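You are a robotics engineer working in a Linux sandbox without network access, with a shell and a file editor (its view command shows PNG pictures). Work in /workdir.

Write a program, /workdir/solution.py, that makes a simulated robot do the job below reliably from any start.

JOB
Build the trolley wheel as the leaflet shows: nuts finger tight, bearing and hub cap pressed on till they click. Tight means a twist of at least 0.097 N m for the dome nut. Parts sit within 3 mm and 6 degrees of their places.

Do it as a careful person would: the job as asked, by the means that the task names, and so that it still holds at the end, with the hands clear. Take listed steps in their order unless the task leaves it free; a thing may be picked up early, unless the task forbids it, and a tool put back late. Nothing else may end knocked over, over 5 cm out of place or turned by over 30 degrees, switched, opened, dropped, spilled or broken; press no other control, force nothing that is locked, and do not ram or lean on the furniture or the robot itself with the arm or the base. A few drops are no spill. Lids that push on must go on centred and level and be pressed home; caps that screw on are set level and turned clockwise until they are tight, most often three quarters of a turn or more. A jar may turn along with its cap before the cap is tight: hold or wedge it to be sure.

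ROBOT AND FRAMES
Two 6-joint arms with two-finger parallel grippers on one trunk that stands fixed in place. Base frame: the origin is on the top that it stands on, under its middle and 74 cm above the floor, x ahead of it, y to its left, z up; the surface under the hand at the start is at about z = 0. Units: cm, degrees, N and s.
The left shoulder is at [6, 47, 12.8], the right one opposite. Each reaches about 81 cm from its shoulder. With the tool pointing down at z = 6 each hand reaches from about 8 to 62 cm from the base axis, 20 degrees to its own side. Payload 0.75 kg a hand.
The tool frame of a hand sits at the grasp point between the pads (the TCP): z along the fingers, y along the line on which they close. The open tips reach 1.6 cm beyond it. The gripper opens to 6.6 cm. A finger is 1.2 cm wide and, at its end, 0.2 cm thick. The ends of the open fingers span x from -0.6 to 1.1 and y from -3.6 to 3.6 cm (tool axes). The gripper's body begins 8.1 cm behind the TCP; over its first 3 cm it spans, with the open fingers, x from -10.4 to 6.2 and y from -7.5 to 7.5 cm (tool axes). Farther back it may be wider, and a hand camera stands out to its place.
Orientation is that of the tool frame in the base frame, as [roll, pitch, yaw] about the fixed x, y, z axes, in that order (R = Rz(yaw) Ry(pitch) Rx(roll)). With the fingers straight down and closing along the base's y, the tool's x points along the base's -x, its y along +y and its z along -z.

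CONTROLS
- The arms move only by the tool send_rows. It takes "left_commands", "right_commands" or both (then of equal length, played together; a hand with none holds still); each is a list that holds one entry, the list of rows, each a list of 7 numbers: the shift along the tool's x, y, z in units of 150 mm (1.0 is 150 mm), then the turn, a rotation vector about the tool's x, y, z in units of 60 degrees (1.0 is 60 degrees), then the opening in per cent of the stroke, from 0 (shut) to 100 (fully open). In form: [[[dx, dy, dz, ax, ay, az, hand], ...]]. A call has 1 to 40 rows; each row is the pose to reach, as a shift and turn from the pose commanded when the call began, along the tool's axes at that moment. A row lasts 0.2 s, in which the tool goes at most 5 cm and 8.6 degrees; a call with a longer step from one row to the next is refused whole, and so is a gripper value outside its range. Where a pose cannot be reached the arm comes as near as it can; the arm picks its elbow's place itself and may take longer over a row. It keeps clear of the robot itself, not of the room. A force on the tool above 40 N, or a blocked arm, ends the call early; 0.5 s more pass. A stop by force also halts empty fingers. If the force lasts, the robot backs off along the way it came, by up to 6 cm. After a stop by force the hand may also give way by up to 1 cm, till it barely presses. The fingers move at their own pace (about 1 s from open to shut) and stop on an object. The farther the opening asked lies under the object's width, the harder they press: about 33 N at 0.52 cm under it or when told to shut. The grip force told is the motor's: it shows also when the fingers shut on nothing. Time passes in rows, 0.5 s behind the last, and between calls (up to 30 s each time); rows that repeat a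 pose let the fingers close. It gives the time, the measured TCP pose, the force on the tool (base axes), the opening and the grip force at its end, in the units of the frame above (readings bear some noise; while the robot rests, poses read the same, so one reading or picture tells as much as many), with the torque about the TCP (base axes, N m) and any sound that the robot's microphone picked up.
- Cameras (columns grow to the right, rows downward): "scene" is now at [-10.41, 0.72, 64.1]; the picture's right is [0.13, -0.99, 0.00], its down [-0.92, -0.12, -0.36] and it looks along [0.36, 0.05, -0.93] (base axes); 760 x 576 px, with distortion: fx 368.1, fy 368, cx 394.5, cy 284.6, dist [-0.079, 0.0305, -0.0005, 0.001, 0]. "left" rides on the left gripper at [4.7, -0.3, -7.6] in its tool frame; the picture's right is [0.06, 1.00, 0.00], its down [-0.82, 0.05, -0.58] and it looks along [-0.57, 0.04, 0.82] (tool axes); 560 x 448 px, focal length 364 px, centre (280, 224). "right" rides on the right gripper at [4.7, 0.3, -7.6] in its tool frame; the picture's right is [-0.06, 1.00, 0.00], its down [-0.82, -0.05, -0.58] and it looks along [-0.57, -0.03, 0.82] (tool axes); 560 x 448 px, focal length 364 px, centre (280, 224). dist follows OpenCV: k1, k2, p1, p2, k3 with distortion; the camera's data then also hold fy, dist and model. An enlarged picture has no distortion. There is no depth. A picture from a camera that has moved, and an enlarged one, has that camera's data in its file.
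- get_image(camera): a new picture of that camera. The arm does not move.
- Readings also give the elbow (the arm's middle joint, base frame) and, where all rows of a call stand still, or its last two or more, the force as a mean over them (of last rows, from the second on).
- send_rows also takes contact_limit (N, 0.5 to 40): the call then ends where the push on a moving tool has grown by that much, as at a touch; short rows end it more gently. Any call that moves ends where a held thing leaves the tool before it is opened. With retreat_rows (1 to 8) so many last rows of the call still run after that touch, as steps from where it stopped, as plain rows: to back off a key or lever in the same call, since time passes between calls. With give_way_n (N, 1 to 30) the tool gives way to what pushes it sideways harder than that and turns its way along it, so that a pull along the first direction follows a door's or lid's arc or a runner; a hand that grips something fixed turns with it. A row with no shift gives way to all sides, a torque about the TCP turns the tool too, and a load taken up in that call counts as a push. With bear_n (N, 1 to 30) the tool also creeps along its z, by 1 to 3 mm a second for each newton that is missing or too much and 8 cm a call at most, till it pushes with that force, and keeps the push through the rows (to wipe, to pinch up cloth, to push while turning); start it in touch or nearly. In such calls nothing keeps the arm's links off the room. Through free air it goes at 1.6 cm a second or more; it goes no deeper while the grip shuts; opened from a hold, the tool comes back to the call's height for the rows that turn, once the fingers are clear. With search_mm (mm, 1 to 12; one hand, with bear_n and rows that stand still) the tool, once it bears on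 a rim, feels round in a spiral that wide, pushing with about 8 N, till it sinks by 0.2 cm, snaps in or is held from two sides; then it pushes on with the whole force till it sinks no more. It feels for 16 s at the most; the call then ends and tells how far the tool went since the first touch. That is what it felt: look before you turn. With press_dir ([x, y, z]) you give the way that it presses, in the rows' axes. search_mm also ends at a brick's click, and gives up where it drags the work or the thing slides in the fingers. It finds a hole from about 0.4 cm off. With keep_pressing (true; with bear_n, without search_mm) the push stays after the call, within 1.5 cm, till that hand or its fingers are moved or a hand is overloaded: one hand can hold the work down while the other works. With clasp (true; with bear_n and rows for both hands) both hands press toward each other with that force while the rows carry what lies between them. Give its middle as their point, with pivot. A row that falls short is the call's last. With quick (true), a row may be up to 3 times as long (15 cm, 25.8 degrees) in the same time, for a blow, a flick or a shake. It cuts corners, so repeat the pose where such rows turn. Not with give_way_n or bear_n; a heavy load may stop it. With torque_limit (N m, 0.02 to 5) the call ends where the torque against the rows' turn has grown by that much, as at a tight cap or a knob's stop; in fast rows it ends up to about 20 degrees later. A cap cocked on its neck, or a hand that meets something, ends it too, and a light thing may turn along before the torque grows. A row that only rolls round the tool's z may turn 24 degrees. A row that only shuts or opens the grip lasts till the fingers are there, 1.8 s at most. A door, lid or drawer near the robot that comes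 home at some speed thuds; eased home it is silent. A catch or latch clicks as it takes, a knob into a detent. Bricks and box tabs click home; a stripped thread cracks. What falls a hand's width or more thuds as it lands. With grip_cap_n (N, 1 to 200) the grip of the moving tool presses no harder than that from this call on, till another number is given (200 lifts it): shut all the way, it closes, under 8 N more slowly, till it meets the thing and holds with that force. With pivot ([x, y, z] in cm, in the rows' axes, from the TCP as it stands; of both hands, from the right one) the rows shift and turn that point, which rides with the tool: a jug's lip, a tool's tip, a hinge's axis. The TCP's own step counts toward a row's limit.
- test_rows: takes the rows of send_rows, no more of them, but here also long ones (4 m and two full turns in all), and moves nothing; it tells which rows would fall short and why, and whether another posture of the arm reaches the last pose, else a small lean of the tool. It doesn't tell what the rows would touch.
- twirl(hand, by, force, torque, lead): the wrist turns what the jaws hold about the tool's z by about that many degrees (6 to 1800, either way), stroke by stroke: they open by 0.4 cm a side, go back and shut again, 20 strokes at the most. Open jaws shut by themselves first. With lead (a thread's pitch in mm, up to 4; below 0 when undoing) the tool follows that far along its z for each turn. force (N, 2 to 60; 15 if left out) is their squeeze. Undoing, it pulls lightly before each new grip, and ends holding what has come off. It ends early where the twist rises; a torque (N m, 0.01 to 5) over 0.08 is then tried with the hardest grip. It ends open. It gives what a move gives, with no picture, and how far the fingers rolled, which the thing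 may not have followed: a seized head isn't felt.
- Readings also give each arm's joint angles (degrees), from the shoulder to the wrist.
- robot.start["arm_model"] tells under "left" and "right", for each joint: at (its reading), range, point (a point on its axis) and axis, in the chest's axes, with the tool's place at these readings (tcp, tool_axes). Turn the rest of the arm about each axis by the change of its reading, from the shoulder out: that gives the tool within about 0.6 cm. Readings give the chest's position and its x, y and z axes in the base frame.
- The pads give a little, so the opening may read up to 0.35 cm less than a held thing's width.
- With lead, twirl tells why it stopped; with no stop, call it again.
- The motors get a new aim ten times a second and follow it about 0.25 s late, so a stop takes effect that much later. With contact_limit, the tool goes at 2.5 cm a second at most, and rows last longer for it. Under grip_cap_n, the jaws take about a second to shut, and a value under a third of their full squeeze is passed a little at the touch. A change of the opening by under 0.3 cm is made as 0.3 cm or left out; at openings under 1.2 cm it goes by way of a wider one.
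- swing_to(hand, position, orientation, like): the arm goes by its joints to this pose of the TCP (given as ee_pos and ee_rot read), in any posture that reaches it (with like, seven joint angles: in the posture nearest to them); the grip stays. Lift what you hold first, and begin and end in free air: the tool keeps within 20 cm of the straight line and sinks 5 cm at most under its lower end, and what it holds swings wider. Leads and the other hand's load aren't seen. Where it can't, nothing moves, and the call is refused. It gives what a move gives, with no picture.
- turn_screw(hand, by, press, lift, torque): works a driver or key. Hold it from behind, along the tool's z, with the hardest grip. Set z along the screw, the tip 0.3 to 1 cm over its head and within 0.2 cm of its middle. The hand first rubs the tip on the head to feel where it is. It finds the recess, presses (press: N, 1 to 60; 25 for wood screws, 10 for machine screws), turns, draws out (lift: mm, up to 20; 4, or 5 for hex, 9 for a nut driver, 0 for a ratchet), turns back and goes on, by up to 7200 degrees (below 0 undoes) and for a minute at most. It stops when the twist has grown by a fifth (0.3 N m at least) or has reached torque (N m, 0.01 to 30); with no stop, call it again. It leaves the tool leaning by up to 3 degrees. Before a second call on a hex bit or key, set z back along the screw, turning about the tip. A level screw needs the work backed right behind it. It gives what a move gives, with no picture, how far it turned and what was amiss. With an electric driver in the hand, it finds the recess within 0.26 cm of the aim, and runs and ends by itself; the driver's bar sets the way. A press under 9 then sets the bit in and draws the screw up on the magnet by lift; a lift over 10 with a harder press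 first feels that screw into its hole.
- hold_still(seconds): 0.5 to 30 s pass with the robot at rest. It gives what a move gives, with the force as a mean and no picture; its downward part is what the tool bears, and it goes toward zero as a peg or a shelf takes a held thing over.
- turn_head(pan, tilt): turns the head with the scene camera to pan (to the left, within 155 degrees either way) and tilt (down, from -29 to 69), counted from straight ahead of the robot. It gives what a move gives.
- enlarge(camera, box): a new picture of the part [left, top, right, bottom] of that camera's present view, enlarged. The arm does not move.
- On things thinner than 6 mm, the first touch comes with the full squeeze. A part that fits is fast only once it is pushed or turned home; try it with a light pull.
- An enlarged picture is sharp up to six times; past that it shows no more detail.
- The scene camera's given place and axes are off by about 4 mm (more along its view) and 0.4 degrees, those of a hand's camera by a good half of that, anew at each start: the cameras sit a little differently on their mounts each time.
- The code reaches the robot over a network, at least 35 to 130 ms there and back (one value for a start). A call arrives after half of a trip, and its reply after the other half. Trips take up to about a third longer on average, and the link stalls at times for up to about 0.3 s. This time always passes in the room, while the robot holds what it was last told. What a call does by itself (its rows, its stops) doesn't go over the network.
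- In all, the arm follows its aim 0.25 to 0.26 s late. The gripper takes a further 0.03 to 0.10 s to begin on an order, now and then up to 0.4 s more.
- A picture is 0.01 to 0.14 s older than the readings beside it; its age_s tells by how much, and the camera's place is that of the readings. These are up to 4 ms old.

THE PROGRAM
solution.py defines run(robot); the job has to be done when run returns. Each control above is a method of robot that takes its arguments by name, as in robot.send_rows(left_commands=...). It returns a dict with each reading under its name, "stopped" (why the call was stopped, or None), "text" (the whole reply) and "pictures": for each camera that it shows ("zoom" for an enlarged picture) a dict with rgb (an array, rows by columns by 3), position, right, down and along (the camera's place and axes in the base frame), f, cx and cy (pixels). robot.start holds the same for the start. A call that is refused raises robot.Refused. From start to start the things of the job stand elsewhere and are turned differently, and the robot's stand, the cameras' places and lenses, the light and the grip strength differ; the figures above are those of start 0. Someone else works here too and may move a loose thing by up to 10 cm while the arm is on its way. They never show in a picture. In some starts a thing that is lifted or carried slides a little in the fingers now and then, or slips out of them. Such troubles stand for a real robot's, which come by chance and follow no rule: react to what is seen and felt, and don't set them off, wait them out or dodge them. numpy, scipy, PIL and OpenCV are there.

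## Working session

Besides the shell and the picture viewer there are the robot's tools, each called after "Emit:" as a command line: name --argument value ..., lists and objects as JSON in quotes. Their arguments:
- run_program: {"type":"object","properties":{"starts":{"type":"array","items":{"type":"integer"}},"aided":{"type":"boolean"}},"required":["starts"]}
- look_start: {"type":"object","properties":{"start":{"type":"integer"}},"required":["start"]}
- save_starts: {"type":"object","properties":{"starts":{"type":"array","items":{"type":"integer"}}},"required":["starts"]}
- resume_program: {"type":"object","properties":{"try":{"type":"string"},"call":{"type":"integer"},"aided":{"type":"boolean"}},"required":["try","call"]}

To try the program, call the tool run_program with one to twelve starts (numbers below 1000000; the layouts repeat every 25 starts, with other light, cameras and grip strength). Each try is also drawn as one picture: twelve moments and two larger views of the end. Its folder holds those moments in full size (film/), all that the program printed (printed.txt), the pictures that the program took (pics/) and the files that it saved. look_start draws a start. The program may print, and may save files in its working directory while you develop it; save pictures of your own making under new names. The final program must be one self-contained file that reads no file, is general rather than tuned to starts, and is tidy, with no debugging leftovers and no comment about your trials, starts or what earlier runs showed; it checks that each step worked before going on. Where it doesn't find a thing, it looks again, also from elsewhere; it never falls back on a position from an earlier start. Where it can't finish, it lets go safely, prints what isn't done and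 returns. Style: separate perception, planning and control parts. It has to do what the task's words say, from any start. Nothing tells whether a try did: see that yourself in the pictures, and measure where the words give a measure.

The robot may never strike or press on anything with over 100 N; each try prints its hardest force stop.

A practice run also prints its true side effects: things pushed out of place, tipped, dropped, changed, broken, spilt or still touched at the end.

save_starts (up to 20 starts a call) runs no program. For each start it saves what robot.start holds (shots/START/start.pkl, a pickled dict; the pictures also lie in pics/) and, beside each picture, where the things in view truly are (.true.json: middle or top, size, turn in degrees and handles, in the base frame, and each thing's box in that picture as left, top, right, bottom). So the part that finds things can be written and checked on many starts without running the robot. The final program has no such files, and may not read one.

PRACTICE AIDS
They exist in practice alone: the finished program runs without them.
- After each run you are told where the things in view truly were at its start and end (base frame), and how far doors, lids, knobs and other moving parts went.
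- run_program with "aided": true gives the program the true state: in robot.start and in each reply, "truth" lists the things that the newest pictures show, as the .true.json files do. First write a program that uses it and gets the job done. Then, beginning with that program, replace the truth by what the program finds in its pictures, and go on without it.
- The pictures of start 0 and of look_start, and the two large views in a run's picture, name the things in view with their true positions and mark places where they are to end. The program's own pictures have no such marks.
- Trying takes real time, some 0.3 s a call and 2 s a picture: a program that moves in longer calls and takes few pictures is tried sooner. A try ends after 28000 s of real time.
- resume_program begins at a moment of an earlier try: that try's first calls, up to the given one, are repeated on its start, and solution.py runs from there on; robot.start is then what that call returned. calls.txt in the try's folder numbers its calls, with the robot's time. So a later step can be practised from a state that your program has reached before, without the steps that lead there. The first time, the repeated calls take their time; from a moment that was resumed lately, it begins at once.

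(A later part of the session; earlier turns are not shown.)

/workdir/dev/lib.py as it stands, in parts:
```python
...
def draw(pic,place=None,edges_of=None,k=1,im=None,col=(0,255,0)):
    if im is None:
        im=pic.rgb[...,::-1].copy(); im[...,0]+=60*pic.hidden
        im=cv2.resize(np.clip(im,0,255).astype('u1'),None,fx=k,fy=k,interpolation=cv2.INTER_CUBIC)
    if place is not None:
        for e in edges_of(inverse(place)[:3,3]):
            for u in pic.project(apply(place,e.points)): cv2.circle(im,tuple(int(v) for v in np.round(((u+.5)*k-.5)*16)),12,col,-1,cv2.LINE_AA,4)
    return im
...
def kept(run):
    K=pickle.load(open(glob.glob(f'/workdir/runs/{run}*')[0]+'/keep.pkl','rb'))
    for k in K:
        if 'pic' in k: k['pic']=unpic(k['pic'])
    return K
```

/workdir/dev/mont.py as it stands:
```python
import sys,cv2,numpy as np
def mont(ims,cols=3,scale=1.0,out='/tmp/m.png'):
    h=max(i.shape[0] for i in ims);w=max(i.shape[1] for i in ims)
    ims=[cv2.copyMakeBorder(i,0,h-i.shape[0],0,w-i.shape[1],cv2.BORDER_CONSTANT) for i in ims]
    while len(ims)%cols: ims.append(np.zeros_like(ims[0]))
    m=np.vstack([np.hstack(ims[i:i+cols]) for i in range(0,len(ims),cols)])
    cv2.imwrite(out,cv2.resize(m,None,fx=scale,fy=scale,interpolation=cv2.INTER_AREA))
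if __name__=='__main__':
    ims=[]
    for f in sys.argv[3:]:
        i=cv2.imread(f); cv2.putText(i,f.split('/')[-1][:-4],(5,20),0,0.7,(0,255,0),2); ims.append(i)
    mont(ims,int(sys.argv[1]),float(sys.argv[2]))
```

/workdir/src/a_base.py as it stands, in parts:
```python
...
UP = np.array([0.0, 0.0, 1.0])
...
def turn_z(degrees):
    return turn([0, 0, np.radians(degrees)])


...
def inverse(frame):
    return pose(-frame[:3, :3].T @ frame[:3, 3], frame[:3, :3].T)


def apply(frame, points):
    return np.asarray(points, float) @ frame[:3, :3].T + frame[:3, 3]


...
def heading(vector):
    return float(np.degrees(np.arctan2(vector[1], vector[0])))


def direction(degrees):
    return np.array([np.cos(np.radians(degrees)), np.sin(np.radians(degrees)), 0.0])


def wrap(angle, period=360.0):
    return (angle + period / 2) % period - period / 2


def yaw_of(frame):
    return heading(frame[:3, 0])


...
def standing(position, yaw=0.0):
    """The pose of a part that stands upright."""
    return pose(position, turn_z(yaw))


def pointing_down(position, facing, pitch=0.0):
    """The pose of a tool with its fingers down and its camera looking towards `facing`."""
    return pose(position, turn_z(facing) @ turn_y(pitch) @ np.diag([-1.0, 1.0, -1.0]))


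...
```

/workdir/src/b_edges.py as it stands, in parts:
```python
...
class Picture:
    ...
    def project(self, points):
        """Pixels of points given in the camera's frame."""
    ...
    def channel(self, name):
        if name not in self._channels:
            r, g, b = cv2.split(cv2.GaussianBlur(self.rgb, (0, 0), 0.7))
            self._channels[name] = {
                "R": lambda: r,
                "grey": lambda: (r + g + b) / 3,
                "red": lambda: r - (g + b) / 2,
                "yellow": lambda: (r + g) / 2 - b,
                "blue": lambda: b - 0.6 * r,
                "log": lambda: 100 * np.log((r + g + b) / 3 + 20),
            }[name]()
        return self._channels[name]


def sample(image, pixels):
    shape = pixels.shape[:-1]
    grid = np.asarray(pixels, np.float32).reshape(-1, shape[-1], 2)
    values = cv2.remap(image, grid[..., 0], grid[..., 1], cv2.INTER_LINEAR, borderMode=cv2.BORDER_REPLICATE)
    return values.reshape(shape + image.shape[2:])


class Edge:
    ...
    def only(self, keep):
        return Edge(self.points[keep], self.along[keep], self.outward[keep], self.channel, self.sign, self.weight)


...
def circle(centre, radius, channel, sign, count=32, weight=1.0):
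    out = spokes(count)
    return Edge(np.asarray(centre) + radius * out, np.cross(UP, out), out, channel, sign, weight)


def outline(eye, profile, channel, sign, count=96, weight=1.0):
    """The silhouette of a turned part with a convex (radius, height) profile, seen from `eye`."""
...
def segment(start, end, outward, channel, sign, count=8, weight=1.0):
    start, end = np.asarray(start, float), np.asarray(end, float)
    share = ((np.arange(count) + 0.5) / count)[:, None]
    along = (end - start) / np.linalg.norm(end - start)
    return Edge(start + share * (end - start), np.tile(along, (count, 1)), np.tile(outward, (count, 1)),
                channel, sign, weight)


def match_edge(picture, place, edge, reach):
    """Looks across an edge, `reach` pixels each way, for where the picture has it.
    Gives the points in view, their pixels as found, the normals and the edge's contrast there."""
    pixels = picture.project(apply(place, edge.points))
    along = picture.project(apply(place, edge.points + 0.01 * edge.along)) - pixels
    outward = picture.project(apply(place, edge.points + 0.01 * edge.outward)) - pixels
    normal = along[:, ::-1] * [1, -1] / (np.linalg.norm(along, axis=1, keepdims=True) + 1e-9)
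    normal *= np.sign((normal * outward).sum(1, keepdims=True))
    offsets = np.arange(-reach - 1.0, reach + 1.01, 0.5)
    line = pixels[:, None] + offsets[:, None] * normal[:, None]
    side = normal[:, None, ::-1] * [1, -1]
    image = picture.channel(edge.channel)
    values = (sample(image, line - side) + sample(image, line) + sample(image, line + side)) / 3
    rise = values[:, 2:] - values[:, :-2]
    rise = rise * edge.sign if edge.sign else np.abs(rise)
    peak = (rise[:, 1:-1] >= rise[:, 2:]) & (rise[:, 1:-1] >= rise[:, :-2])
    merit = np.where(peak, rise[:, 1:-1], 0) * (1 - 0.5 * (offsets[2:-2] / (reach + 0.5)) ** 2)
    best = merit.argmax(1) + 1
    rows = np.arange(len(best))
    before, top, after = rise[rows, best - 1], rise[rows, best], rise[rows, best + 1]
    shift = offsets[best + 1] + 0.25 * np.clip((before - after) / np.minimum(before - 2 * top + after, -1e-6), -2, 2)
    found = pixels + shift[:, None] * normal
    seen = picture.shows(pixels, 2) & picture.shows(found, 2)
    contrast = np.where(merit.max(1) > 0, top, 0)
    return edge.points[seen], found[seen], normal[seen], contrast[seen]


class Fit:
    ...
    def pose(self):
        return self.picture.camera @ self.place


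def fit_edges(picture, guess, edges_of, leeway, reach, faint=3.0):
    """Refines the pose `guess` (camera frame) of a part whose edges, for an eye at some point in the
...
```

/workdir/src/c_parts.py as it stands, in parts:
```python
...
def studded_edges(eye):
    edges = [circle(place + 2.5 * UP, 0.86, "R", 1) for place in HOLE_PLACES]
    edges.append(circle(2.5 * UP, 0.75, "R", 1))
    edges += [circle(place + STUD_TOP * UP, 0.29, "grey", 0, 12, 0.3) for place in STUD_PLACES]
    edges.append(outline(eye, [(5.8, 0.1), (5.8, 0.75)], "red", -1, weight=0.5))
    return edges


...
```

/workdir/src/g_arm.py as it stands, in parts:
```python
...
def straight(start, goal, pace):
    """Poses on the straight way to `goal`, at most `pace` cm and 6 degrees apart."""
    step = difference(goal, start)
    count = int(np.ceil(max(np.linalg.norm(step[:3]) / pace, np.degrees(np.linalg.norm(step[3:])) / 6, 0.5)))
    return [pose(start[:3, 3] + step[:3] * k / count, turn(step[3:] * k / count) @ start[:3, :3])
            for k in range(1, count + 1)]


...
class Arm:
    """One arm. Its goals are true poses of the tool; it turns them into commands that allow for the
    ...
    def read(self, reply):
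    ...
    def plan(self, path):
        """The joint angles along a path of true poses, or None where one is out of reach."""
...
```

```bash
cd /workdir && grep -n -E "TEXT|stopped|REFUSED|refused|Trace" runs/010_start*/notes.txt | cut -c1-330 | head -20; cat > /tmp/a.py <<'E'
import sys; sys.path.insert(0,'dev')
from lib import *
ims=[]
for s in (2,5,9):
    K=kept(f'010_start{s}')
    for n in ('dome nut','wheel bearing','hub cap','spacer tube'):
        L=[k for k in K if k['tag']==n and k['zoom']]
        ims+=[draw(k['pic'])[:,56:504] for k in (L[:4] if n=='dome nut' else L[:2])]
mont(ims,7,.55)
E
python3 /tmp/a.py
```

```text
runs/010_start9/notes.txt:1:[3] TEXT send_rows {} ['stops so far: 1, the hardest at 40 N', 'stopped in row 6 (right hand): the force on the tool passed its limit at 40 N (the readings are from after the stop) (hand on the other arm); the commanded pose is now the measured one']
runs/010_start9/notes.txt:2:[3] stopped stopped in row 6 (right hand): the force on the tool passed its limit at 40 N (the readings are from after the stop) (hand on the other arm); the commanded pose is now the measured one  0]]
runs/010_start9/notes.txt:4:stopped in row 6 (right hand): the force on the tool passed its limit at 40 N (the readings are from after the stop) (hand on the other arm); the commanded pose is now the measured one
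runs/010_start9/notes.txt:9:[4] REFUSED swing_to it found no way there; nothing moved
runs/010_start9/notes.txt:10:[4] swing refused
runs/010_start9/notes.txt:11:[5] TEXT send_rows {} ['stops so far: 2, the hardest at 40 N', 'stopped in row 10 (right hand): the force on the tool passed its limit at 40 N (the readings are from after the stop) (hand on the other arm); the commanded pose is now the measured one']
runs/010_start9/notes.txt:12:[5] stopped stopped in row 10 (right hand): the force on the tool passed its limit at 40 N (the readings are from after the stop) (hand on the other arm); the commanded pose is now the measured one  0]]
runs/010_start9/notes.txt:14:stopped in row 10 (right hand): the force on the tool passed its limit at 40 N (the readings are from after the stop) (hand on the other arm); the commanded pose is now the measured one
runs/010_start9/notes.txt:18:[7] TEXT swing_to {'hand': 'right', 'position': [21.621030671323833, -6.4359552298985, 20.252039695572474], 'like': [69.16199188094417, 8.521953873677097, 0.0, 84.56496452081264, -0.4574688663445392, 77.7621421077656, 46.16879411754329], 'orientation': [173.6858337387496, 6.691835689642796, -157.3755
runs/010_start9/notes.txt:19:[8] TEXT send_rows {} ['right hand out of reach, approached as far as the arm can: row 1 (row 1: the arm would meet the other arm; short by 0.6 cm and 1.0 degrees)', 'stops so far: 2, the hardest at 40 N']
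runs/010_start9/notes.txt:20:[8] stopped None  0]]
runs/010_start9/notes.txt:25:[10] TEXT swing_to {'hand': 'right', 'position': [21.62123105172857, -6.436277918180238, 20.252020893396114], 'like': [69.16829099661557, 8.531728383836535, 0.0, 84.55030283499593, -0.47234313862712823, 77.78243948114802, 46.149381863947305], 'orientation': [173.70963750964017, 6.6941448013730565, -1
runs/010_start9/notes.txt:26:[11] TEXT send_rows {} ['right hand out of reach, approached as far as the arm can: row 1 (row 1: the arm would meet the other arm; short by 0.6 cm and 1.0 degrees)', 'stops so far: 2, the hardest at 40 N']
runs/010_start9/notes.txt:27:[11] stopped None  0]]
runs/010_start9/notes.txt:32:[13] TEXT swing_to {'hand': 'right', 'position': [21.62123105172857, -6.436277918180238, 20.252020893396114], 'like': [69.16829099661557, 8.531728383836535, 0.0, 84.55030283499593, -0.47234313862712823, 77.78243948114802, 46.149381863947305], 'orientation': [173.70963750964017, 6.6941448013730565, -1
runs/010_start9/notes.txt:33:[14] TEXT send_rows {} ['right hand out of reach, approached as far as the arm can: row 1 (row 1: the arm would meet the other arm; short by 0.6 cm and 1.0 degrees)', 'stops so far: 2, the hardest at 40 N']
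runs/010_start9/notes.txt:34:[14] stopped None  0]]
runs/010_start9/notes.txt:36:[16] TEXT swing_to {'hand': 'right', 'position': [21.62123105172857, -6.436277918180238, 20.252020893396114], 'like': [69.16829099661557, 8.531728383836535, 0.0, 84.55030283499593, -0.47234313862712823, 77.78243948114802, 46.149381863947305], 'orientation': [173.70963750964017, 6.6941448013730565, -1
runs/010_start9/notes.txt:37:[17] TEXT send_rows {} ['right hand out of reach, approached as far as the arm can: row 1 (row 1: the arm would meet the other arm; short by 0.6 cm and 1.0 degrees)', 'stops so far: 2, the hardest at 40 N']
runs/010_start9/notes.txt:38:[17] stopped None  0]]
```

View /tmp/m.png

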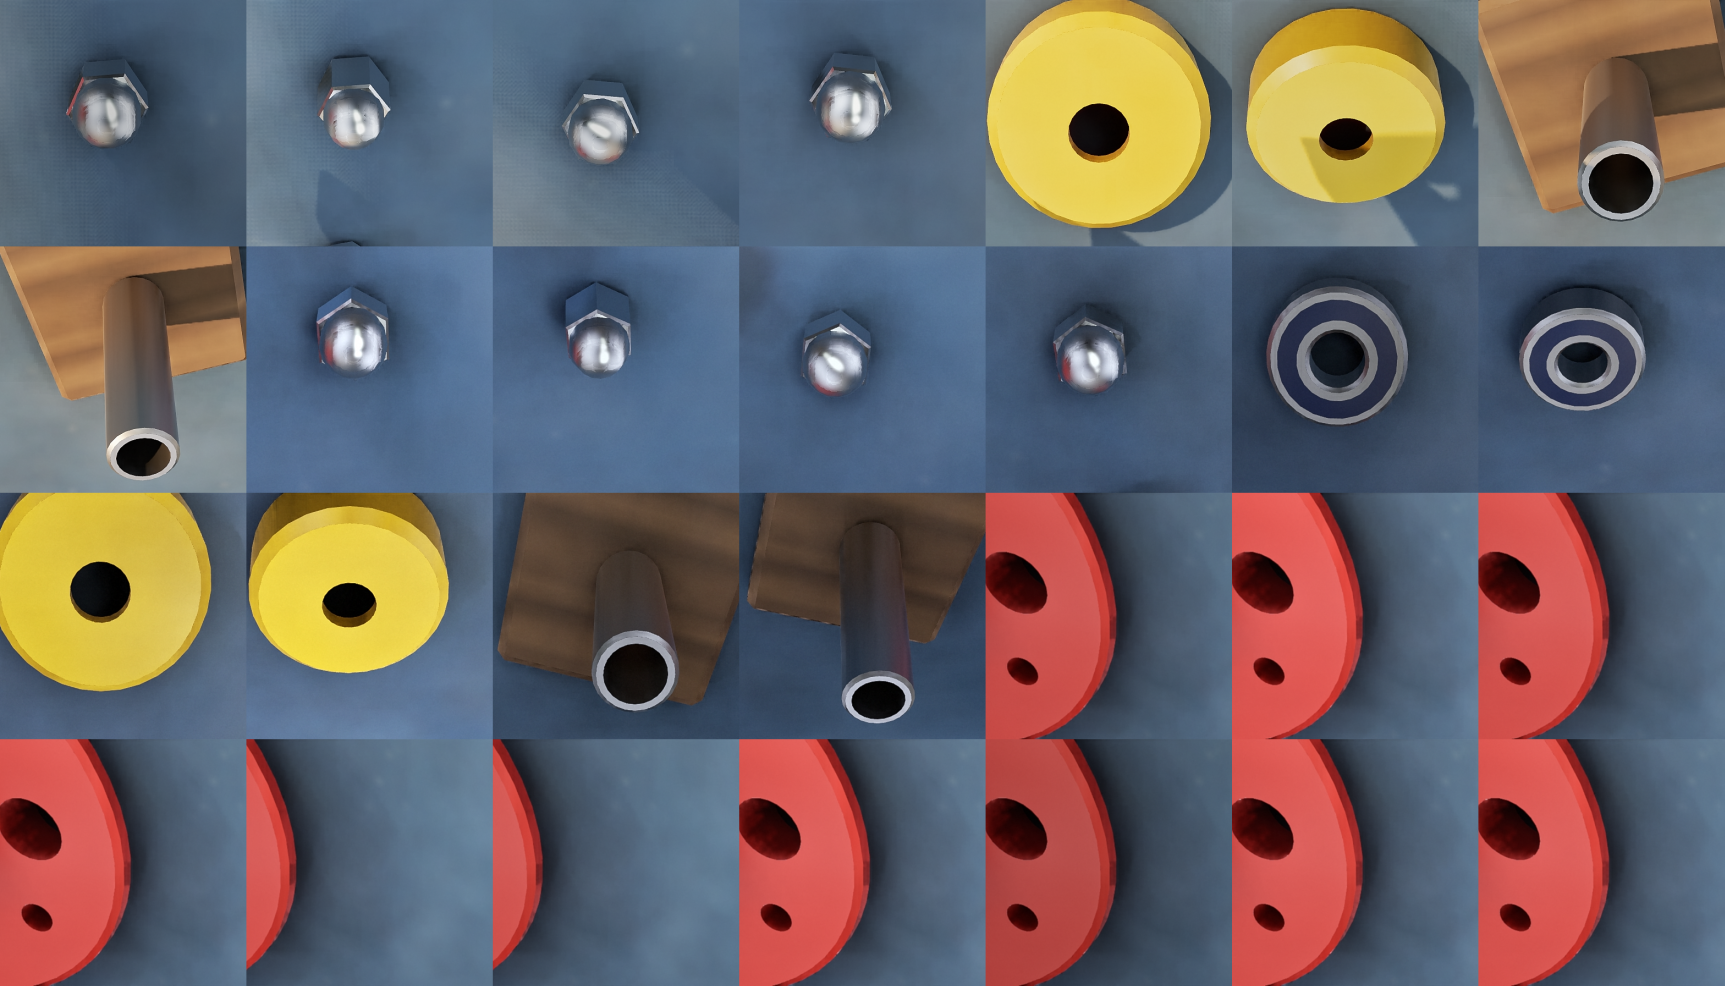

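```bash
cd /workdir && cat > /tmp/a.py <<'E'
import sys; sys.path.insert(0,'dev')
from lib import *
for s in range(12):
    S=pickle.load(open(f'shots/{s}/start.pkl','rb'))
    print(s,S['left_ee_pos'],S['left_ee_rot'],'|',S['right_ee_pos'],S['right_ee_rot'],S['chest position'], [np.round(S['arm_model'][h]['point'][1],1).tolist() for h in ('left','right')])
print(S['arm_model']['right'])
E
python3 /tmp/a.py; python3 dev/mont.py 2 .8 shots/9/pics/000_scene.png runs/010_start9/film/$(ls runs/010_start9/film | sed -n 3p)
```

```text
0 [39.67, 47.04, 27.87] [-179.9, -0.6, 179.9] | [36.22, -42.86, 28.22] [-179.7, -0.6, 180.0] [0.0, -0.01, 12.79] [[6.0, 47.0, 0.0], [6.0, -47.0, 0.0]]
1 [31.34, 48.65, 34.19] [-179.9, -0.5, -180.0] | [39.55, -46.95, 20.44] [-179.8, -0.5, -179.7] [0.01, -0.0, 12.79] [[6.0, 47.0, 0.0], [6.0, -47.0, 0.0]]
2 [39.61, 46.93, 27.31] [180.0, -0.5, -179.9] | [36.99, -41.79, 27.66] [180.0, -0.6, -179.9] [0.02, 0.01, 12.79] [[6.0, 47.0, 0.0], [6.0, -47.0, 0.0]]
3 [39.59, 46.94, 23.88] [179.9, -0.6, -179.9] | [36.45, -47.02, 24.41] [180.0, -0.5, 179.9] [0.02, 0.01, 12.8] [[6.0, 47.0, 0.0], [6.0, -47.0, 0.0]]
4 [29.17, 45.77, 27.18] [-180.0, -0.6, -180.0] | [39.57, -46.95, 20.41] [-179.9, -0.6, -179.7] [-0.0, -0.01, 12.81] [[6.0, 47.0, 0.0], [6.0, -47.0, 0.0]]
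5 [39.52, 47.05, 20.4] [-179.9, -0.6, -180.0] | [33.21, -39.02, 33.52] [-179.9, -0.4, 179.8] [0.01, 0.0, 12.8] [[6.0, 47.0, 0.0], [6.0, -47.0, 0.0]]
6 [39.61, 47.05, 24.0] [-179.9, -0.6, -180.0] | [29.52, -38.19, 24.54] [-179.8, -0.5, 180.0] [0.01, 0.0, 12.83] [[6.0, 47.0, 0.0], [6.0, -47.0, 0.0]]
7 [39.65, 47.07, 24.53] [-180.0, -0.5, 179.9] | [33.36, -39.29, 24.98] [180.0, -0.5, 179.9] [0.01, -0.02, 12.81] [[6.0, 47.0, 0.0], [6.0, -47.0, 0.0]]
8 [39.48, 46.94, 20.36] [179.9, -0.8, -180.0] | [28.89, -33.52, 32.16] [-179.8, -0.6, 180.0] [-0.01, -0.02, 12.8] [[6.0, 47.0, 0.0], [6.0, -47.0, 0.0]]
9 [29.0, -0.86, 21.61] [179.5, -0.3, 179.8] | [35.33, -46.44, 32.09] [-179.9, -0.7, -179.9] [-0.0, 0.0, 12.8] [[6.0, 47.0, 0.0], [6.0, -47.0, 0.0]]
10 [39.52, 46.93, 20.42] [179.9, -0.6, -180.0] | [27.51, -31.56, 32.75] [-179.7, -0.3, -180.0] [-0.01, 0.0, 12.79] [[6.0, 47.0, 0.0], [6.0, -47.0, 0.0]]
11 [31.38, 48.22, 30.24] [179.9, -0.5, -179.9] | [39.53, -46.9, 20.41] [179.8, -0.7, 179.9] [-0.01, 0.01, 12.79] [[6.0, 47.0, 0.0], [6.0, -47.0, 0.0]]
{'at': [0.07, -3.89, 0.0, 99.17, 0.15, 85.45, 0.08], 'range': [[-175.0, 175.0], [-104.0, 70.0], [0.0, 0.0], [2.0, 178.0], [-175.0, 175.0], [-105.0, 126.0], [-175.0, 175.0]], 'point': [[6.0, -47.0, -4.8], [6.0, -47.0, 0.0], [6.0, -47.0, 0.0], [9.91, -47.0, 30.34], [29.82, -46.97, 28.49], [39.78, -46.96, 27.57], [39.65, -46.93, 17.1]], 'axis': [[0.0, 0.0, 1.0], [-0.0012, 1.0, 0.0], [0.0, 0.0, 0.0], [-0.0012, 1.0, 0.0], [0.9957, 0.0012, -0.0922], [-0.0009, 1.0, 0.0027], [-0.0129, 0.0026, -0.9999]], 'slides': [False, False, False, False, False, False, False], 'tcp': [39.53, -46.91, 7.6], 'tool_axes': [[-0.9999, 0.0012, 0.0121], [0.0012, 1.0, 0.0026], [-0.0121, 0.0026, -0.9999]]}
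```

View /tmp/m.png

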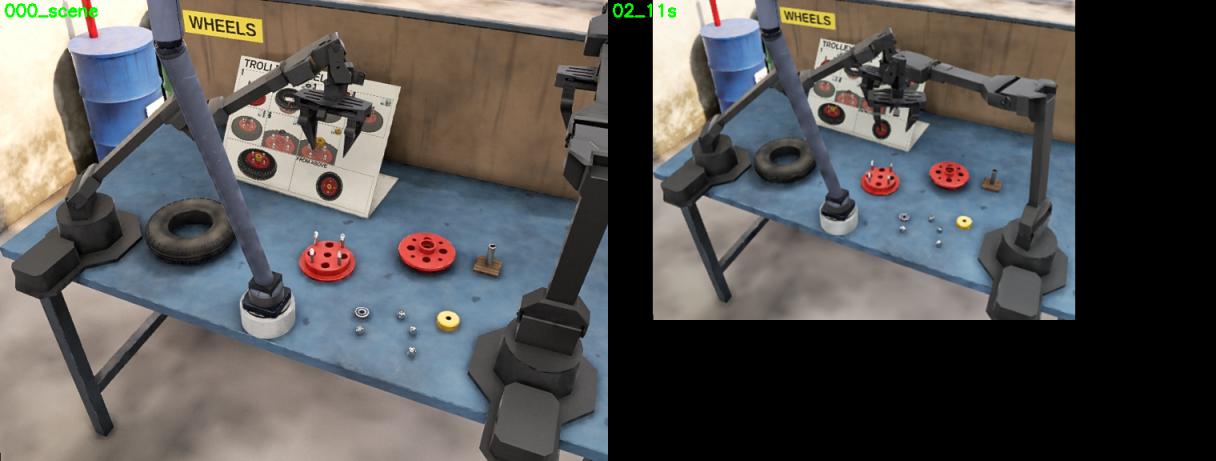

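```bash
cd /workdir
cat >> src/c_parts.py <<'E'
NUT_FLATS, NUT_HEX, NUT_HEIGHT = 1.3, 0.95, 1.75


def nut_edges(eye):
    corners = [NUT_FLATS / np.sqrt(3) * direction(60 * k) for k in range(7)]
    faces = [direction(60 * k + 30) for k in range(6)]
    shown = [face @ eye > NUT_FLATS / 2 + 0.05 * eye[2] for face in faces]
    edges = []
    for k, face in enumerate(faces):
        top = segment(corners[k] + NUT_HEX * UP, corners[k + 1] + NUT_HEX * UP, face, "grey", -1, 8)
        ray = (eye - top.points) / np.linalg.norm(eye - top.points, axis=1, keepdims=True)
        beside_dome = np.linalg.norm(np.cross(1.15 * UP - top.points, ray), axis=1) > 0.6
        edges.append(top.only(beside_dome | shown[k]))
        if shown[k]:
            edges.append(segment(corners[k], corners[k + 1], face, "log", 0, 8))
        if shown[k] or shown[k - 1]:
            edges.append(segment(corners[k] + 0.1 * UP, corners[k] + 0.85 * UP, np.cross(UP, eye), "log", 0, 4, 0.5))
    return edges


BEARING_WIDTH, BEARING_HEIGHT = 2.6, 0.8


def bearing_edges(eye):
    top = BEARING_HEIGHT * UP
    return [circle(top, 1.24, "R", -1, 40, 0.3), circle(top, 1.07, "R", 1, 40), circle(top, 0.73, "R", -1, 32),
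            circle(top, 0.53, "R", 1, 24, 0.3)]


CAP_WIDTH, CAP_HEIGHT = 4.0, 1.4


def cap_edges(eye):
    hole = circle(CAP_HEIGHT * UP, 0.53, "R", 1, 32)
    return [outline(eye, [(2.0, 0.0), (2.0, 1.25), (1.85, 1.4)], "yellow", -1, 64), hole]


TUBE_WIDTH, TUBE_LENGTH = 1.4, 4.8


def tube_edges(eye):
    top = TUBE_LENGTH * UP
    edges = [circle(top, 0.53, "grey", 1, 32), circle(top, 0.63, "grey", -1, 32, 0.2)]
    for side in (-1, 1):
        out = direction(heading(eye) + side * np.degrees(np.arccos(0.7 / max(np.hypot(eye[0], eye[1]), 0.8))))
        edges.append(segment(0.7 * out + 0.2 * UP, 0.7 * out + 4.4 * UP, out, "log", 0, 16, 0.5))
    return edges


E
cat >> src/b_edges.py <<'E'
def sweep_edges(picture, guess, edges_of, spread, yaws=(0,), sizes=(1.0,), strong=25.0):
    """Slides a part's edges over the picture, up to `spread` cm from the pose `guess` (camera frame), at
    several yaws and distances. Gives (score, pose) for each of these, the best first."""
    scale = picture.focal[0] / guess[2, 3]
    stride = max(1, int(0.03 * scale), int(spread * scale / 70))
    shifts = np.arange(-int(spread * scale / stride), int(spread * scale / stride) + 1) * stride
    slopes, results = {}, []
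    for yaw in yaws:
        for size in sizes:
            place = pose(guess[:3, 3] / size, guess[:3, :3] @ turn_z(yaw))
            total, weights = np.zeros((len(shifts),) * 2, np.float32), 1e-9
            for edge in edges_of(inverse(place)[:3, 3]):
                if edge.channel not in slopes:
                    slopes[edge.channel] = picture.slopes(edge.channel, stride, shifts[-1] + 1)
                for pixel, normal in zip(*edge_in_picture(picture, place, edge)):
                    column, row = np.round(pixel).astype(int) + 1
                    if 0 < column <= picture.width and 0 < row <= picture.height:
                        window = slopes[edge.channel][row::stride, column::stride][:len(shifts), :len(shifts)]
                        rise, skew = window @ normal, np.abs(window @ [normal[1], -normal[0]])
                        rise = (rise * edge.sign if edge.sign else np.abs(rise)) - skew
                        total += edge.weight * np.clip(rise / strong, 0, 1) ** 0.5
                    weights += edge.weight
            row, column = np.unravel_index(total.argmax(), total.shape)
            moved = place[:3, 3] + np.r_[[shifts[column], shifts[row]] / picture.focal * place[2, 3], 0]
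            results.append((float(total[row, column] / weights), pose(moved, place[:3, :3])))
    return sorted(results, key=lambda result: -result[0])


E
python3 - <<'E'
p='/workdir/src/b_edges.py'; s=open(p).read()
old=s[s.index('def match_edge'):s.index('    offsets = np.arange(-reach')]
new='''def edge_in_picture(picture, place, edge):
    """The pixels of an edge's points, and the outward normals there."""
    if not len(edge.points):
        return np.zeros((0, 2)), np.zeros((0, 2))
    pixels = picture.project(apply(place, edge.points))
    along = picture.project(apply(place, edge.points + 0.01 * edge.along)) - pixels
    outward = picture.project(apply(place, edge.points + 0.01 * edge.outward)) - pixels
    normal = along[:, ::-1] * [1, -1] / (np.linalg.norm(along, axis=1, keepdims=True) + 1e-9)
    return pixels, normal * np.sign((normal * outward).sum(1, keepdims=True))


def match_edge(picture, place, edge, reach):
    """Looks across an edge, `reach` pixels each way, for where the picture has it.
    Gives the points in view, their pixels as found, the normals and the edge's contrast there."""
    pixels, normal = edge_in_picture(picture, place, edge)
'''
s=s.replace(old,new)
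s=s.replace('''        return self._channels[name]

''','''        return self._channels[name]

    def slopes(self, name, blur, border):
        """The gradient of a channel, blurred by some pixels, inside a border of zeros."""
        image = cv2.GaussianBlur(self.channel(name), (0, 0), 0.6 * blur)
        slope = np.dstack([cv2.Sobel(image, -1, 1, 0), cv2.Sobel(image, -1, 0, 1)]) * blur / 3
        slope[cv2.dilate(self.hidden, np.ones((3, 3))) > 0] = 0
        return np.pad(slope, ((border, border), (border, border), (0, 0)))

''')
open(p,'w').write(s)
E
cat > /tmp/a.py <<'E'
import sys,time; sys.path.insert(0,'dev')
from lib import *
ims=[]
M={'dome nut':(nut_edges,0),'wheel bearing':(bearing_edges,0),'hub cap':(cap_edges,0),'spacer tube':(tube_edges,1.0)}
for s in (2,5):
    K=kept(f'010_start{s}')
    for k in K:
        if k['tag'] not in M: continue
        ed,z=M[k['tag']]; p=k['pic']; t=time.time()
        R=sweep_edges(p,inverse(p.camera)@standing([*k['at'][:2],z]),ed,1.5,np.arange(0,60,6) if 'nut' in k['tag'] else (0,))
        f=fit_edges(p,R[0][1],ed,(.3,.3,.6,.3,.3,8),0.08)
        print(s,k['tag'][-4:],k['i'],k['zoom'],round(R[0][0],2),round(f.share,2),f.pose[:3,3]-[*k['at'][:2],z],round(wrap(yaw_of(f.pose)-k['yaw'],60)) if 'nut' in k['tag'] else '')
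        if k['zoom']:
            u=p.project(apply(f.place,[[0,0,{'dome nut':.9,'spacer tube':3.5}.get(k['tag'],.7)]]))[0]; im=draw(p,f.place,ed)
            h=110 if 'nut' in k['tag'] else 220
            ims.append(cv2.resize(cv2.getRectSubPix(im,(2*h,2*h),tuple(u)),(300,300)))
mont(ims[::2],6,1)
E
python3 /tmp/a.py | awk '$4==1 || NR%7==1'
```

```text
2  nut 0 0 0.66 0.64 [ 0.26 -0.3   0.  ] 2
2  nut 0 1 0.59 0.65 [ 0.29 -0.32  0.09] 1
2  nut 0 1 0.7 0.53 [ 0.37 -0.16 -0.31] 1
2  nut 0 1 0.68 0.59 [ 0.22 -0.28  0.04] 1
2  nut 1 0 0.61 0.76 [ 0.26 -0.32 -0.12] -1
2  nut 1 1 0.57 0.56 [ 0.29 -0.25 -0.44] 0
2  nut 1 1 0.79 0.7 [ 0.31 -0.21 -0.33] 0
2  nut 1 1 0.63 0.5 [ 0.25 -0.27 -0.16] 0
2  nut 2 0 0.69 0.78 [ 0.21 -0.29 -0.07] 1
2  nut 2 1 0.68 0.76 [ 0.2  -0.33  0.08] 0
2  nut 2 1 0.76 0.55 [ 0.3  -0.16 -0.29] 1
2  nut 2 1 0.7 0.62 [ 0.18 -0.26 -0.07] 0
2  cap 0 0 1.0 0.94 [ 0.17 -0.1  -0.2 ] 
2  cap 0 1 0.95 0.74 [ 0.16 -0.14 -0.14] 
2  cap 0 1 0.97 0.68 [ 0.24 -0.05 -0.36] 
2  cap 0 1 0.95 0.73 [ 0.16 -0.1  -0.12] 
2 tube 0 0 0.85 0.82 [ 0.19  0.41 -0.37] 
2 tube 0 1 0.82 0.09 [ 0.04  0.4  -0.04] 
2 tube 0 1 0.85 0.79 [ 0.15  0.36 -0.2 ] 
2 tube 0 1 0.89 0.61 [ 0.11  0.32 -0.12] 
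5  nut 0 0 0.65 0.85 [ 0.27 -0.48 -0.32] 2
5  nut 0 1 0.65 0.56 [ 0.39 -0.46 -0.35] 1
5  nut 0 1 0.73 0.66 [ 0.43 -0.44 -0.44] 1
5  nut 0 1 0.59 0.55 [ 0.29 -0.54 -0.07] 1
5  nut 1 0 0.67 0.7 [ 0.18 -0.26 -0.3 ] -1
5  nut 1 1 0.64 0.75 [ 0.26 -0.36 -0.12] 1
5  nut 1 1 0.82 0.66 [ 0.27 -0.33 -0.25] 2
5  nut 1 1 0.61 0.58 [ 0.16 -0.3  -0.1 ] 2
5  nut 2 0 0.8 0.85 [ 0.28 -0.43 -0.47] 0
5  nut 2 1 0.67 0.85 [ 0.37 -0.52 -0.06] 2
5  nut 2 1 0.79 0.63 [ 0.41 -0.39 -0.47] 2
5  nut 2 1 0.56 0.61 [ 0.3  -0.49 -0.22] 2
5 ring 0 0 1.0 0.88 [ 0.14 -0.44  0.12] 
5 ring 0 1 0.63 0.58 [ 0.21 -0.49  0.21] 
5 ring 0 1 0.7 0.6 [ 0.22 -0.58 -0.03] 
5 ring 0 1 0.92 0.6 [ 0.09 -0.41  0.18] 
5  cap 0 0 1.0 0.96 [ 0.38 -0.54 -0.38] 
5  cap 0 1 0.7 0.85 [ 0.52 -0.58 -0.27] 
5  cap 0 1 0.73 0.57 [ 0.54 -0.49 -0.47] 
5  cap 0 1 0.92 0.81 [ 0.43 -0.59 -0.31] 
5 tube 0 0 0.88 0.75 [ 0.12  0.4  -0.18] 
5 tube 0 1 0.86 0.49 [ 0.15  0.27 -0.17] 
5 tube 0 1 0.81 0.54 [ 0.33  0.25 -0.33] 
5 tube 0 1 0.85 0.16 [ 0.11  0.39 -0.02] 
```

View /tmp/m.png

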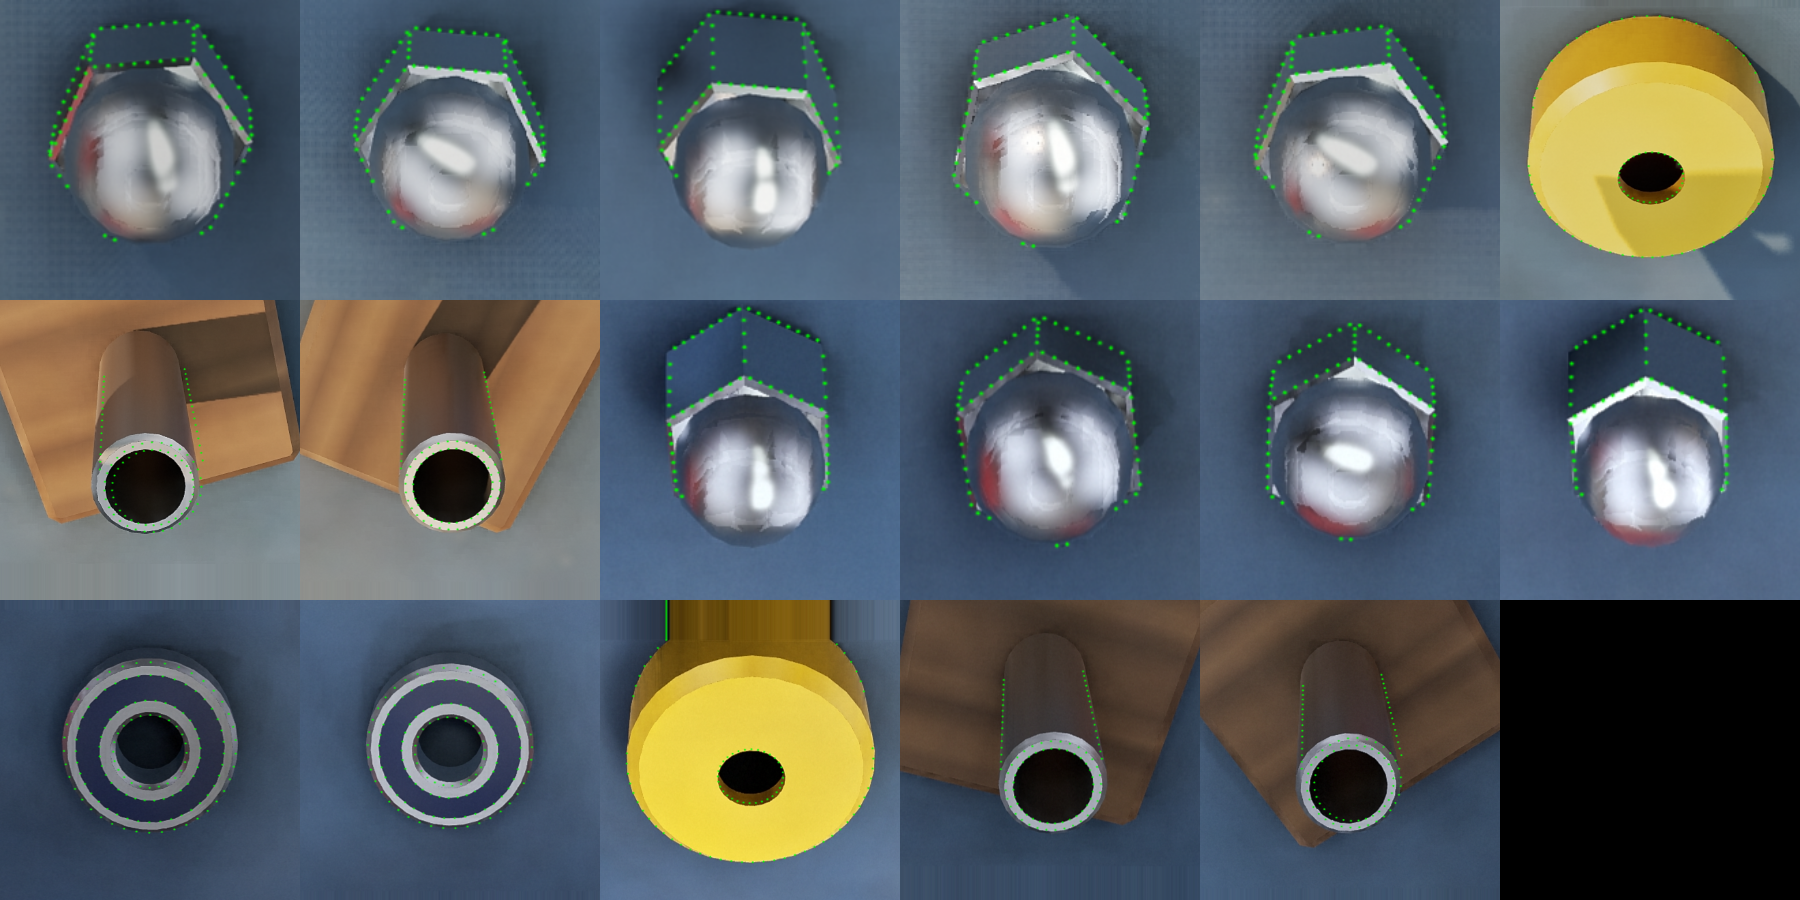

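```bash
cd /workdir && cat > /tmp/a.py <<'E'
import sys,time; sys.path.insert(0,'dev')
import lib
from lib import *
from scipy.optimize import least_squares
def nut(q):
    def f(eye):
        lib.NUT_HEX=q[0]; lib.NUT_FLATS=q[1]; return nut_edges(eye)
    return f
def bear(q): return lambda eye:[circle(.8*UP,q[0],'R',-1,40,.3),circle(.8*UP,q[1],'R',1,40),circle(.8*UP,q[2],'R',-1,32),circle(.8*UP,q[3],'R',1,24,.3)]
def cap(q): return lambda eye:[outline(eye,[(q[0],0.0),(q[0],q[1]),(q[2],1.4)],'yellow',-1,64),circle(1.4*UP,q[3],'R',1,32)]
def tube(q): return lambda eye:[circle(4.8*UP,q[0],'grey',1,32),circle(4.8*UP,q[1],'grey',-1,32,.2)]
M={'dome nut':(nut,[.95,1.3],0),'wheel bearing':(bear,[1.22,1.08,.74,.53],0),'hub cap':(cap,[2,1.25,1.85,.53],0),'spacer tube':(tube,[.53,.63],1.0)}
KK={s:kept(f'010_start{s}') for s in (2,5)}
for n,(mk,q,z) in M.items():
    V=[(s,k) for s in KK for k in KK[s] if k['tag']==n and k['zoom']]; q=np.array(q,float)
    ids=sorted({(s,k['i']) for s,k in V}); P=[]
    for s,k in V:
        p=k['pic']; R=sweep_edges(p,inverse(p.camera)@standing([*k['at'][:2],z]),mk(q),1.,np.arange(0,60,6) if 'nut' in n else (0,),(.97,1,1.03))
        P.append(fit_edges(p,R[0][1],mk(q),(.3,.3,.6,.1,.1,8),0.05).pose)
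    for it in range(4):
        D=[]
        for (s,k),T in zip(V,P):
            p=k['pic']; pl=inverse(p.camera)@T; eye=inverse(pl)[:3,3]; row=[]
            E0=mk(q)(eye); dE=[mk(q+1e-5*a)(eye) for a in np.eye(len(q))]
            for j,e in enumerate(E0):
                if not len(e.points) or any(len(d[j].points)!=len(e.points) for d in dE): continue
                pts,found,nor,con=match_edge(p,pl,e,4)
                if not len(pts): continue
                idx=[np.abs(e.points-x).sum(1).argmin() for x in pts]
                row.append((pts,np.stack([(d[j].points-e.points)[idx]/1e-5 for d in dE],-1),found,nor,e.weight*np.clip(con/10,0,1)))
            D.append([np.concatenate(c) for c in zip(*row)])
        C0=np.array([np.mean([T[:3,3] for (s,k),T in zip(V,P) if (s,k['i'])==i],0) for i in ids])
        def res(x):
            dq=x[:len(q)]; C=x[len(q):len(q)+3*len(ids)].reshape(-1,3)+C0; d=x[len(q)+3*len(ids):].reshape(-1,3); r=[dq/.3]
            for (s,k),T,(pts,J,found,nor,w),dd in zip(V,P,D,d):
                r.append(((k['pic'].pixels(apply(T,pts+J@dq)+dd)-found)*nor).sum(1)*w); r.append((T[:3,3]+dd-C[ids.index((s,k['i']))])/.05)
            return np.concatenate(r)
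        x=least_squares(res,np.zeros(len(q)+3*len(ids)+3*len(V)),loss='soft_l1').x
        q=q+x[:len(q)]; P=[pose(dd)@T for T,dd in zip(P,x[len(q)+3*len(ids):].reshape(-1,3))]
    print(n,np.round(q,3).tolist(),'z',np.array([T[2,3] for T in P]))
E
python3 /tmp/a.py
```

```text
dome nut [0.911, 1.308] z [-0.07 -0.17 -0.12 -0.33 -0.26 -0.3   0.03 -0.13 -0.13 -0.37 -0.36 -0.39 -0.36 -0.4  -0.39 -0.27 -0.34 -0.39]
wheel bearing [1.222, 1.101, 0.747, 0.51] z [-0.13 -0.33 -0.17]
hub cap [2.046, 1.184, 1.835, 0.555] z [-0.33 -0.46 -0.32 -0.5  -0.63 -0.52]
spacer tube [0.52, 0.635] z [0.93 0.88 0.93 1.01 0.87 0.98]
```

```bash
cd /workdir && python3 - <<'E'
p='/workdir/src/c_parts.py'; s=open(p).read()
s=s.replace('= 1.3, 0.95, 1.75','= 1.3, 0.9, 1.75').replace('1.24, "R", -1, 40, 0.3), circle(top, 1.07','1.22, "R", -1, 40, 0.3), circle(top, 1.1').replace('0.73, "R"','0.75, "R"').replace('circle(top, 0.53, "R"','circle(top, 0.51, "R"')
s=s.replace('UP, 0.53, "R", 1, 32','UP, 0.55, "R", 1, 32').replace('[(2.0, 0.0), (2.0, 1.25), (1.85, 1.4)]','[(2.01, 0.0), (2.01, 1.2), (1.82, 1.4)]').replace('0.53, "grey", 1, 32), circle(top, 0.63','0.52, "grey", 1, 32), circle(top, 0.635')
open(p,'w').write(s)
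E
cat > /tmp/a.py <<'E'
import sys,json; sys.path.insert(0,'dev')
from lib import *
for s in range(12):
    T={}
    for f in glob.glob(f'shots/{s}/pics/*.true.json'):
        J=json.load(open(f)); J=J if isinstance(J,list) else J.get('things',J)
        for t in J: T[(t['name'],tuple(t['centre']))]=t
    g=lambda n:[np.array(k[1][:2]) for k in T if k[0]==n]
    w=g('studded rim half')[0]; o=g('outer rim half')[0]; ty=g('trolley tyre'); sh=np.array([6,47*np.sign(o[1])])
    sm=g('dome nut')+g('wheel bearing')+g('hub cap'); N=np.linalg.norm
    print(s,'w',w,'mast %.1f main %.1f helper %.1f'%(N(w),N(w-sh),N(w-sh*[1,-1])),'outer %.1f'%N(o-w),'tyre %.1f'%(N(ty[0]-w) if ty else 0),'tyre-sh %.1f'%(N(ty[0]-sh*[1,-1]) if ty else 0),'small-w %.1f'%min(N(x-w) for x in sm),'small-small %.1f'%min(N(a-b) for a in sm for b in sm if a is not b),len(sm),'leaflet',g('leaflet'),[T[k]['size'] for k in T if k[0]=='leaflet'][:1])
S=pickle.load(open('shots/0/start.pkl','rb'))
class R: start=S
a=Arm(R,'right')
for z in (2,7,10,14,18,22):
    print(z,[max(r for r in np.arange(30,75,.5) if a.plan(straight(pointing_down((36,-47,20),0),pointing_down((6+r,-47,z),0,pi),10)) is not None) for pi in (0,-10,-20)])
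E
python3 /tmp/a.py
```

```text
0 w [14.  -4.4] mast 14.7 main 43.3 helper 52.0 outer 22.5 tyre 30.5 tyre-sh 23.2 small-w 15.0 small-small 3.8 6 leaflet [] []
1 w [14.8  3.1] mast 15.1 main 44.8 helper 50.9 outer 21.2 tyre 27.4 tyre-sh 23.5 small-w 11.8 small-small 5.6 6 leaflet [] []
2 w [19.  -0.1] mast 19.0 main 48.7 helper 48.9 outer 23.6 tyre 27.7 tyre-sh 26.0 small-w 18.9 small-small 5.8 6 leaflet [] []
3 w [22. -2.] mast 22.1 main 47.8 helper 51.5 outer 18.3 tyre 26.4 tyre-sh 28.5 small-w 14.3 small-small 5.2 6 leaflet [array([49.7, 10.4])] [[42.0, 19.3, 26.5]]
4 w [18.1  5.9] mast 19.0 main 42.8 helper 54.3 outer 22.2 tyre 28.7 tyre-sh 29.0 small-w 17.9 small-small 4.0 6 leaflet [] []
5 w [ 13.8 -10.4] mast 17.3 main 37.4 helper 57.9 outer 24.8 tyre 30.3 tyre-sh 32.7 small-w 12.7 small-small 5.0 6 leaflet [array([ 50.5, -12.4])] [[42.0, 19.3, 26.5]]
6 w [14.9  1.1] mast 14.9 main 48.9 helper 46.8 outer 25.2 tyre 25.7 tyre-sh 21.3 small-w 14.9 small-small 4.1 6 leaflet [array([44.9, 10.9])] [[42.0, 19.3, 26.5]]
7 w [18.9  0.5] mast 18.9 main 49.2 helper 48.3 outer 21.6 tyre 24.4 tyre-sh 24.9 small-w 14.6 small-small 5.6 6 leaflet [array([43.5, 11.7])] [[42.0, 19.3, 26.5]]
8 w [15.4 -2.2] mast 15.6 main 45.8 helper 50.1 outer 20.3 tyre 24.3 tyre-sh 28.5 small-w 16.2 small-small 4.4 6 leaflet [array([47.3, -8.1])] [[42.0, 19.3, 26.5]]
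9 w [18.7 -4. ] mast 19.1 main 44.8 helper 52.6 outer 20.7 tyre 30.8 tyre-sh 22.3 small-w 15.8 small-small 4.3 6 leaflet [array([47.8, 13.9])] [[42.0, 19.3, 26.5]]
10 w [17.5 -3.8] mast 17.9 main 44.7 helper 52.1 outer 19.6 tyre 26.4 tyre-sh 25.8 small-w 14.5 small-small 4.4 6 leaflet [array([44.6, 10.8])] [[42.0, 19.3, 26.5]]
11 w [15.5  1.5] mast 15.6 main 46.5 helper 49.4 outer 22.4 tyre 26.5 tyre-sh 24.2 small-w 17.0 small-small 5.3 6 leaflet [] []
2 [np.float64(59.5), np.float64(63.0), np.float64(66.5)]
7 [np.float64(58.5), np.float64(62.0), np.float64(66.0)]
10 [np.float64(58.0), np.float64(61.5), np.float64(65.0)]
14 [np.float64(56.5), np.float64(60.0), np.float64(64.0)]
18 [np.float64(55.0), np.float64(58.5), np.float64(62.0)]
22 [np.float64(53.0), np.float64(56.5), np.float64(60.5)]
```

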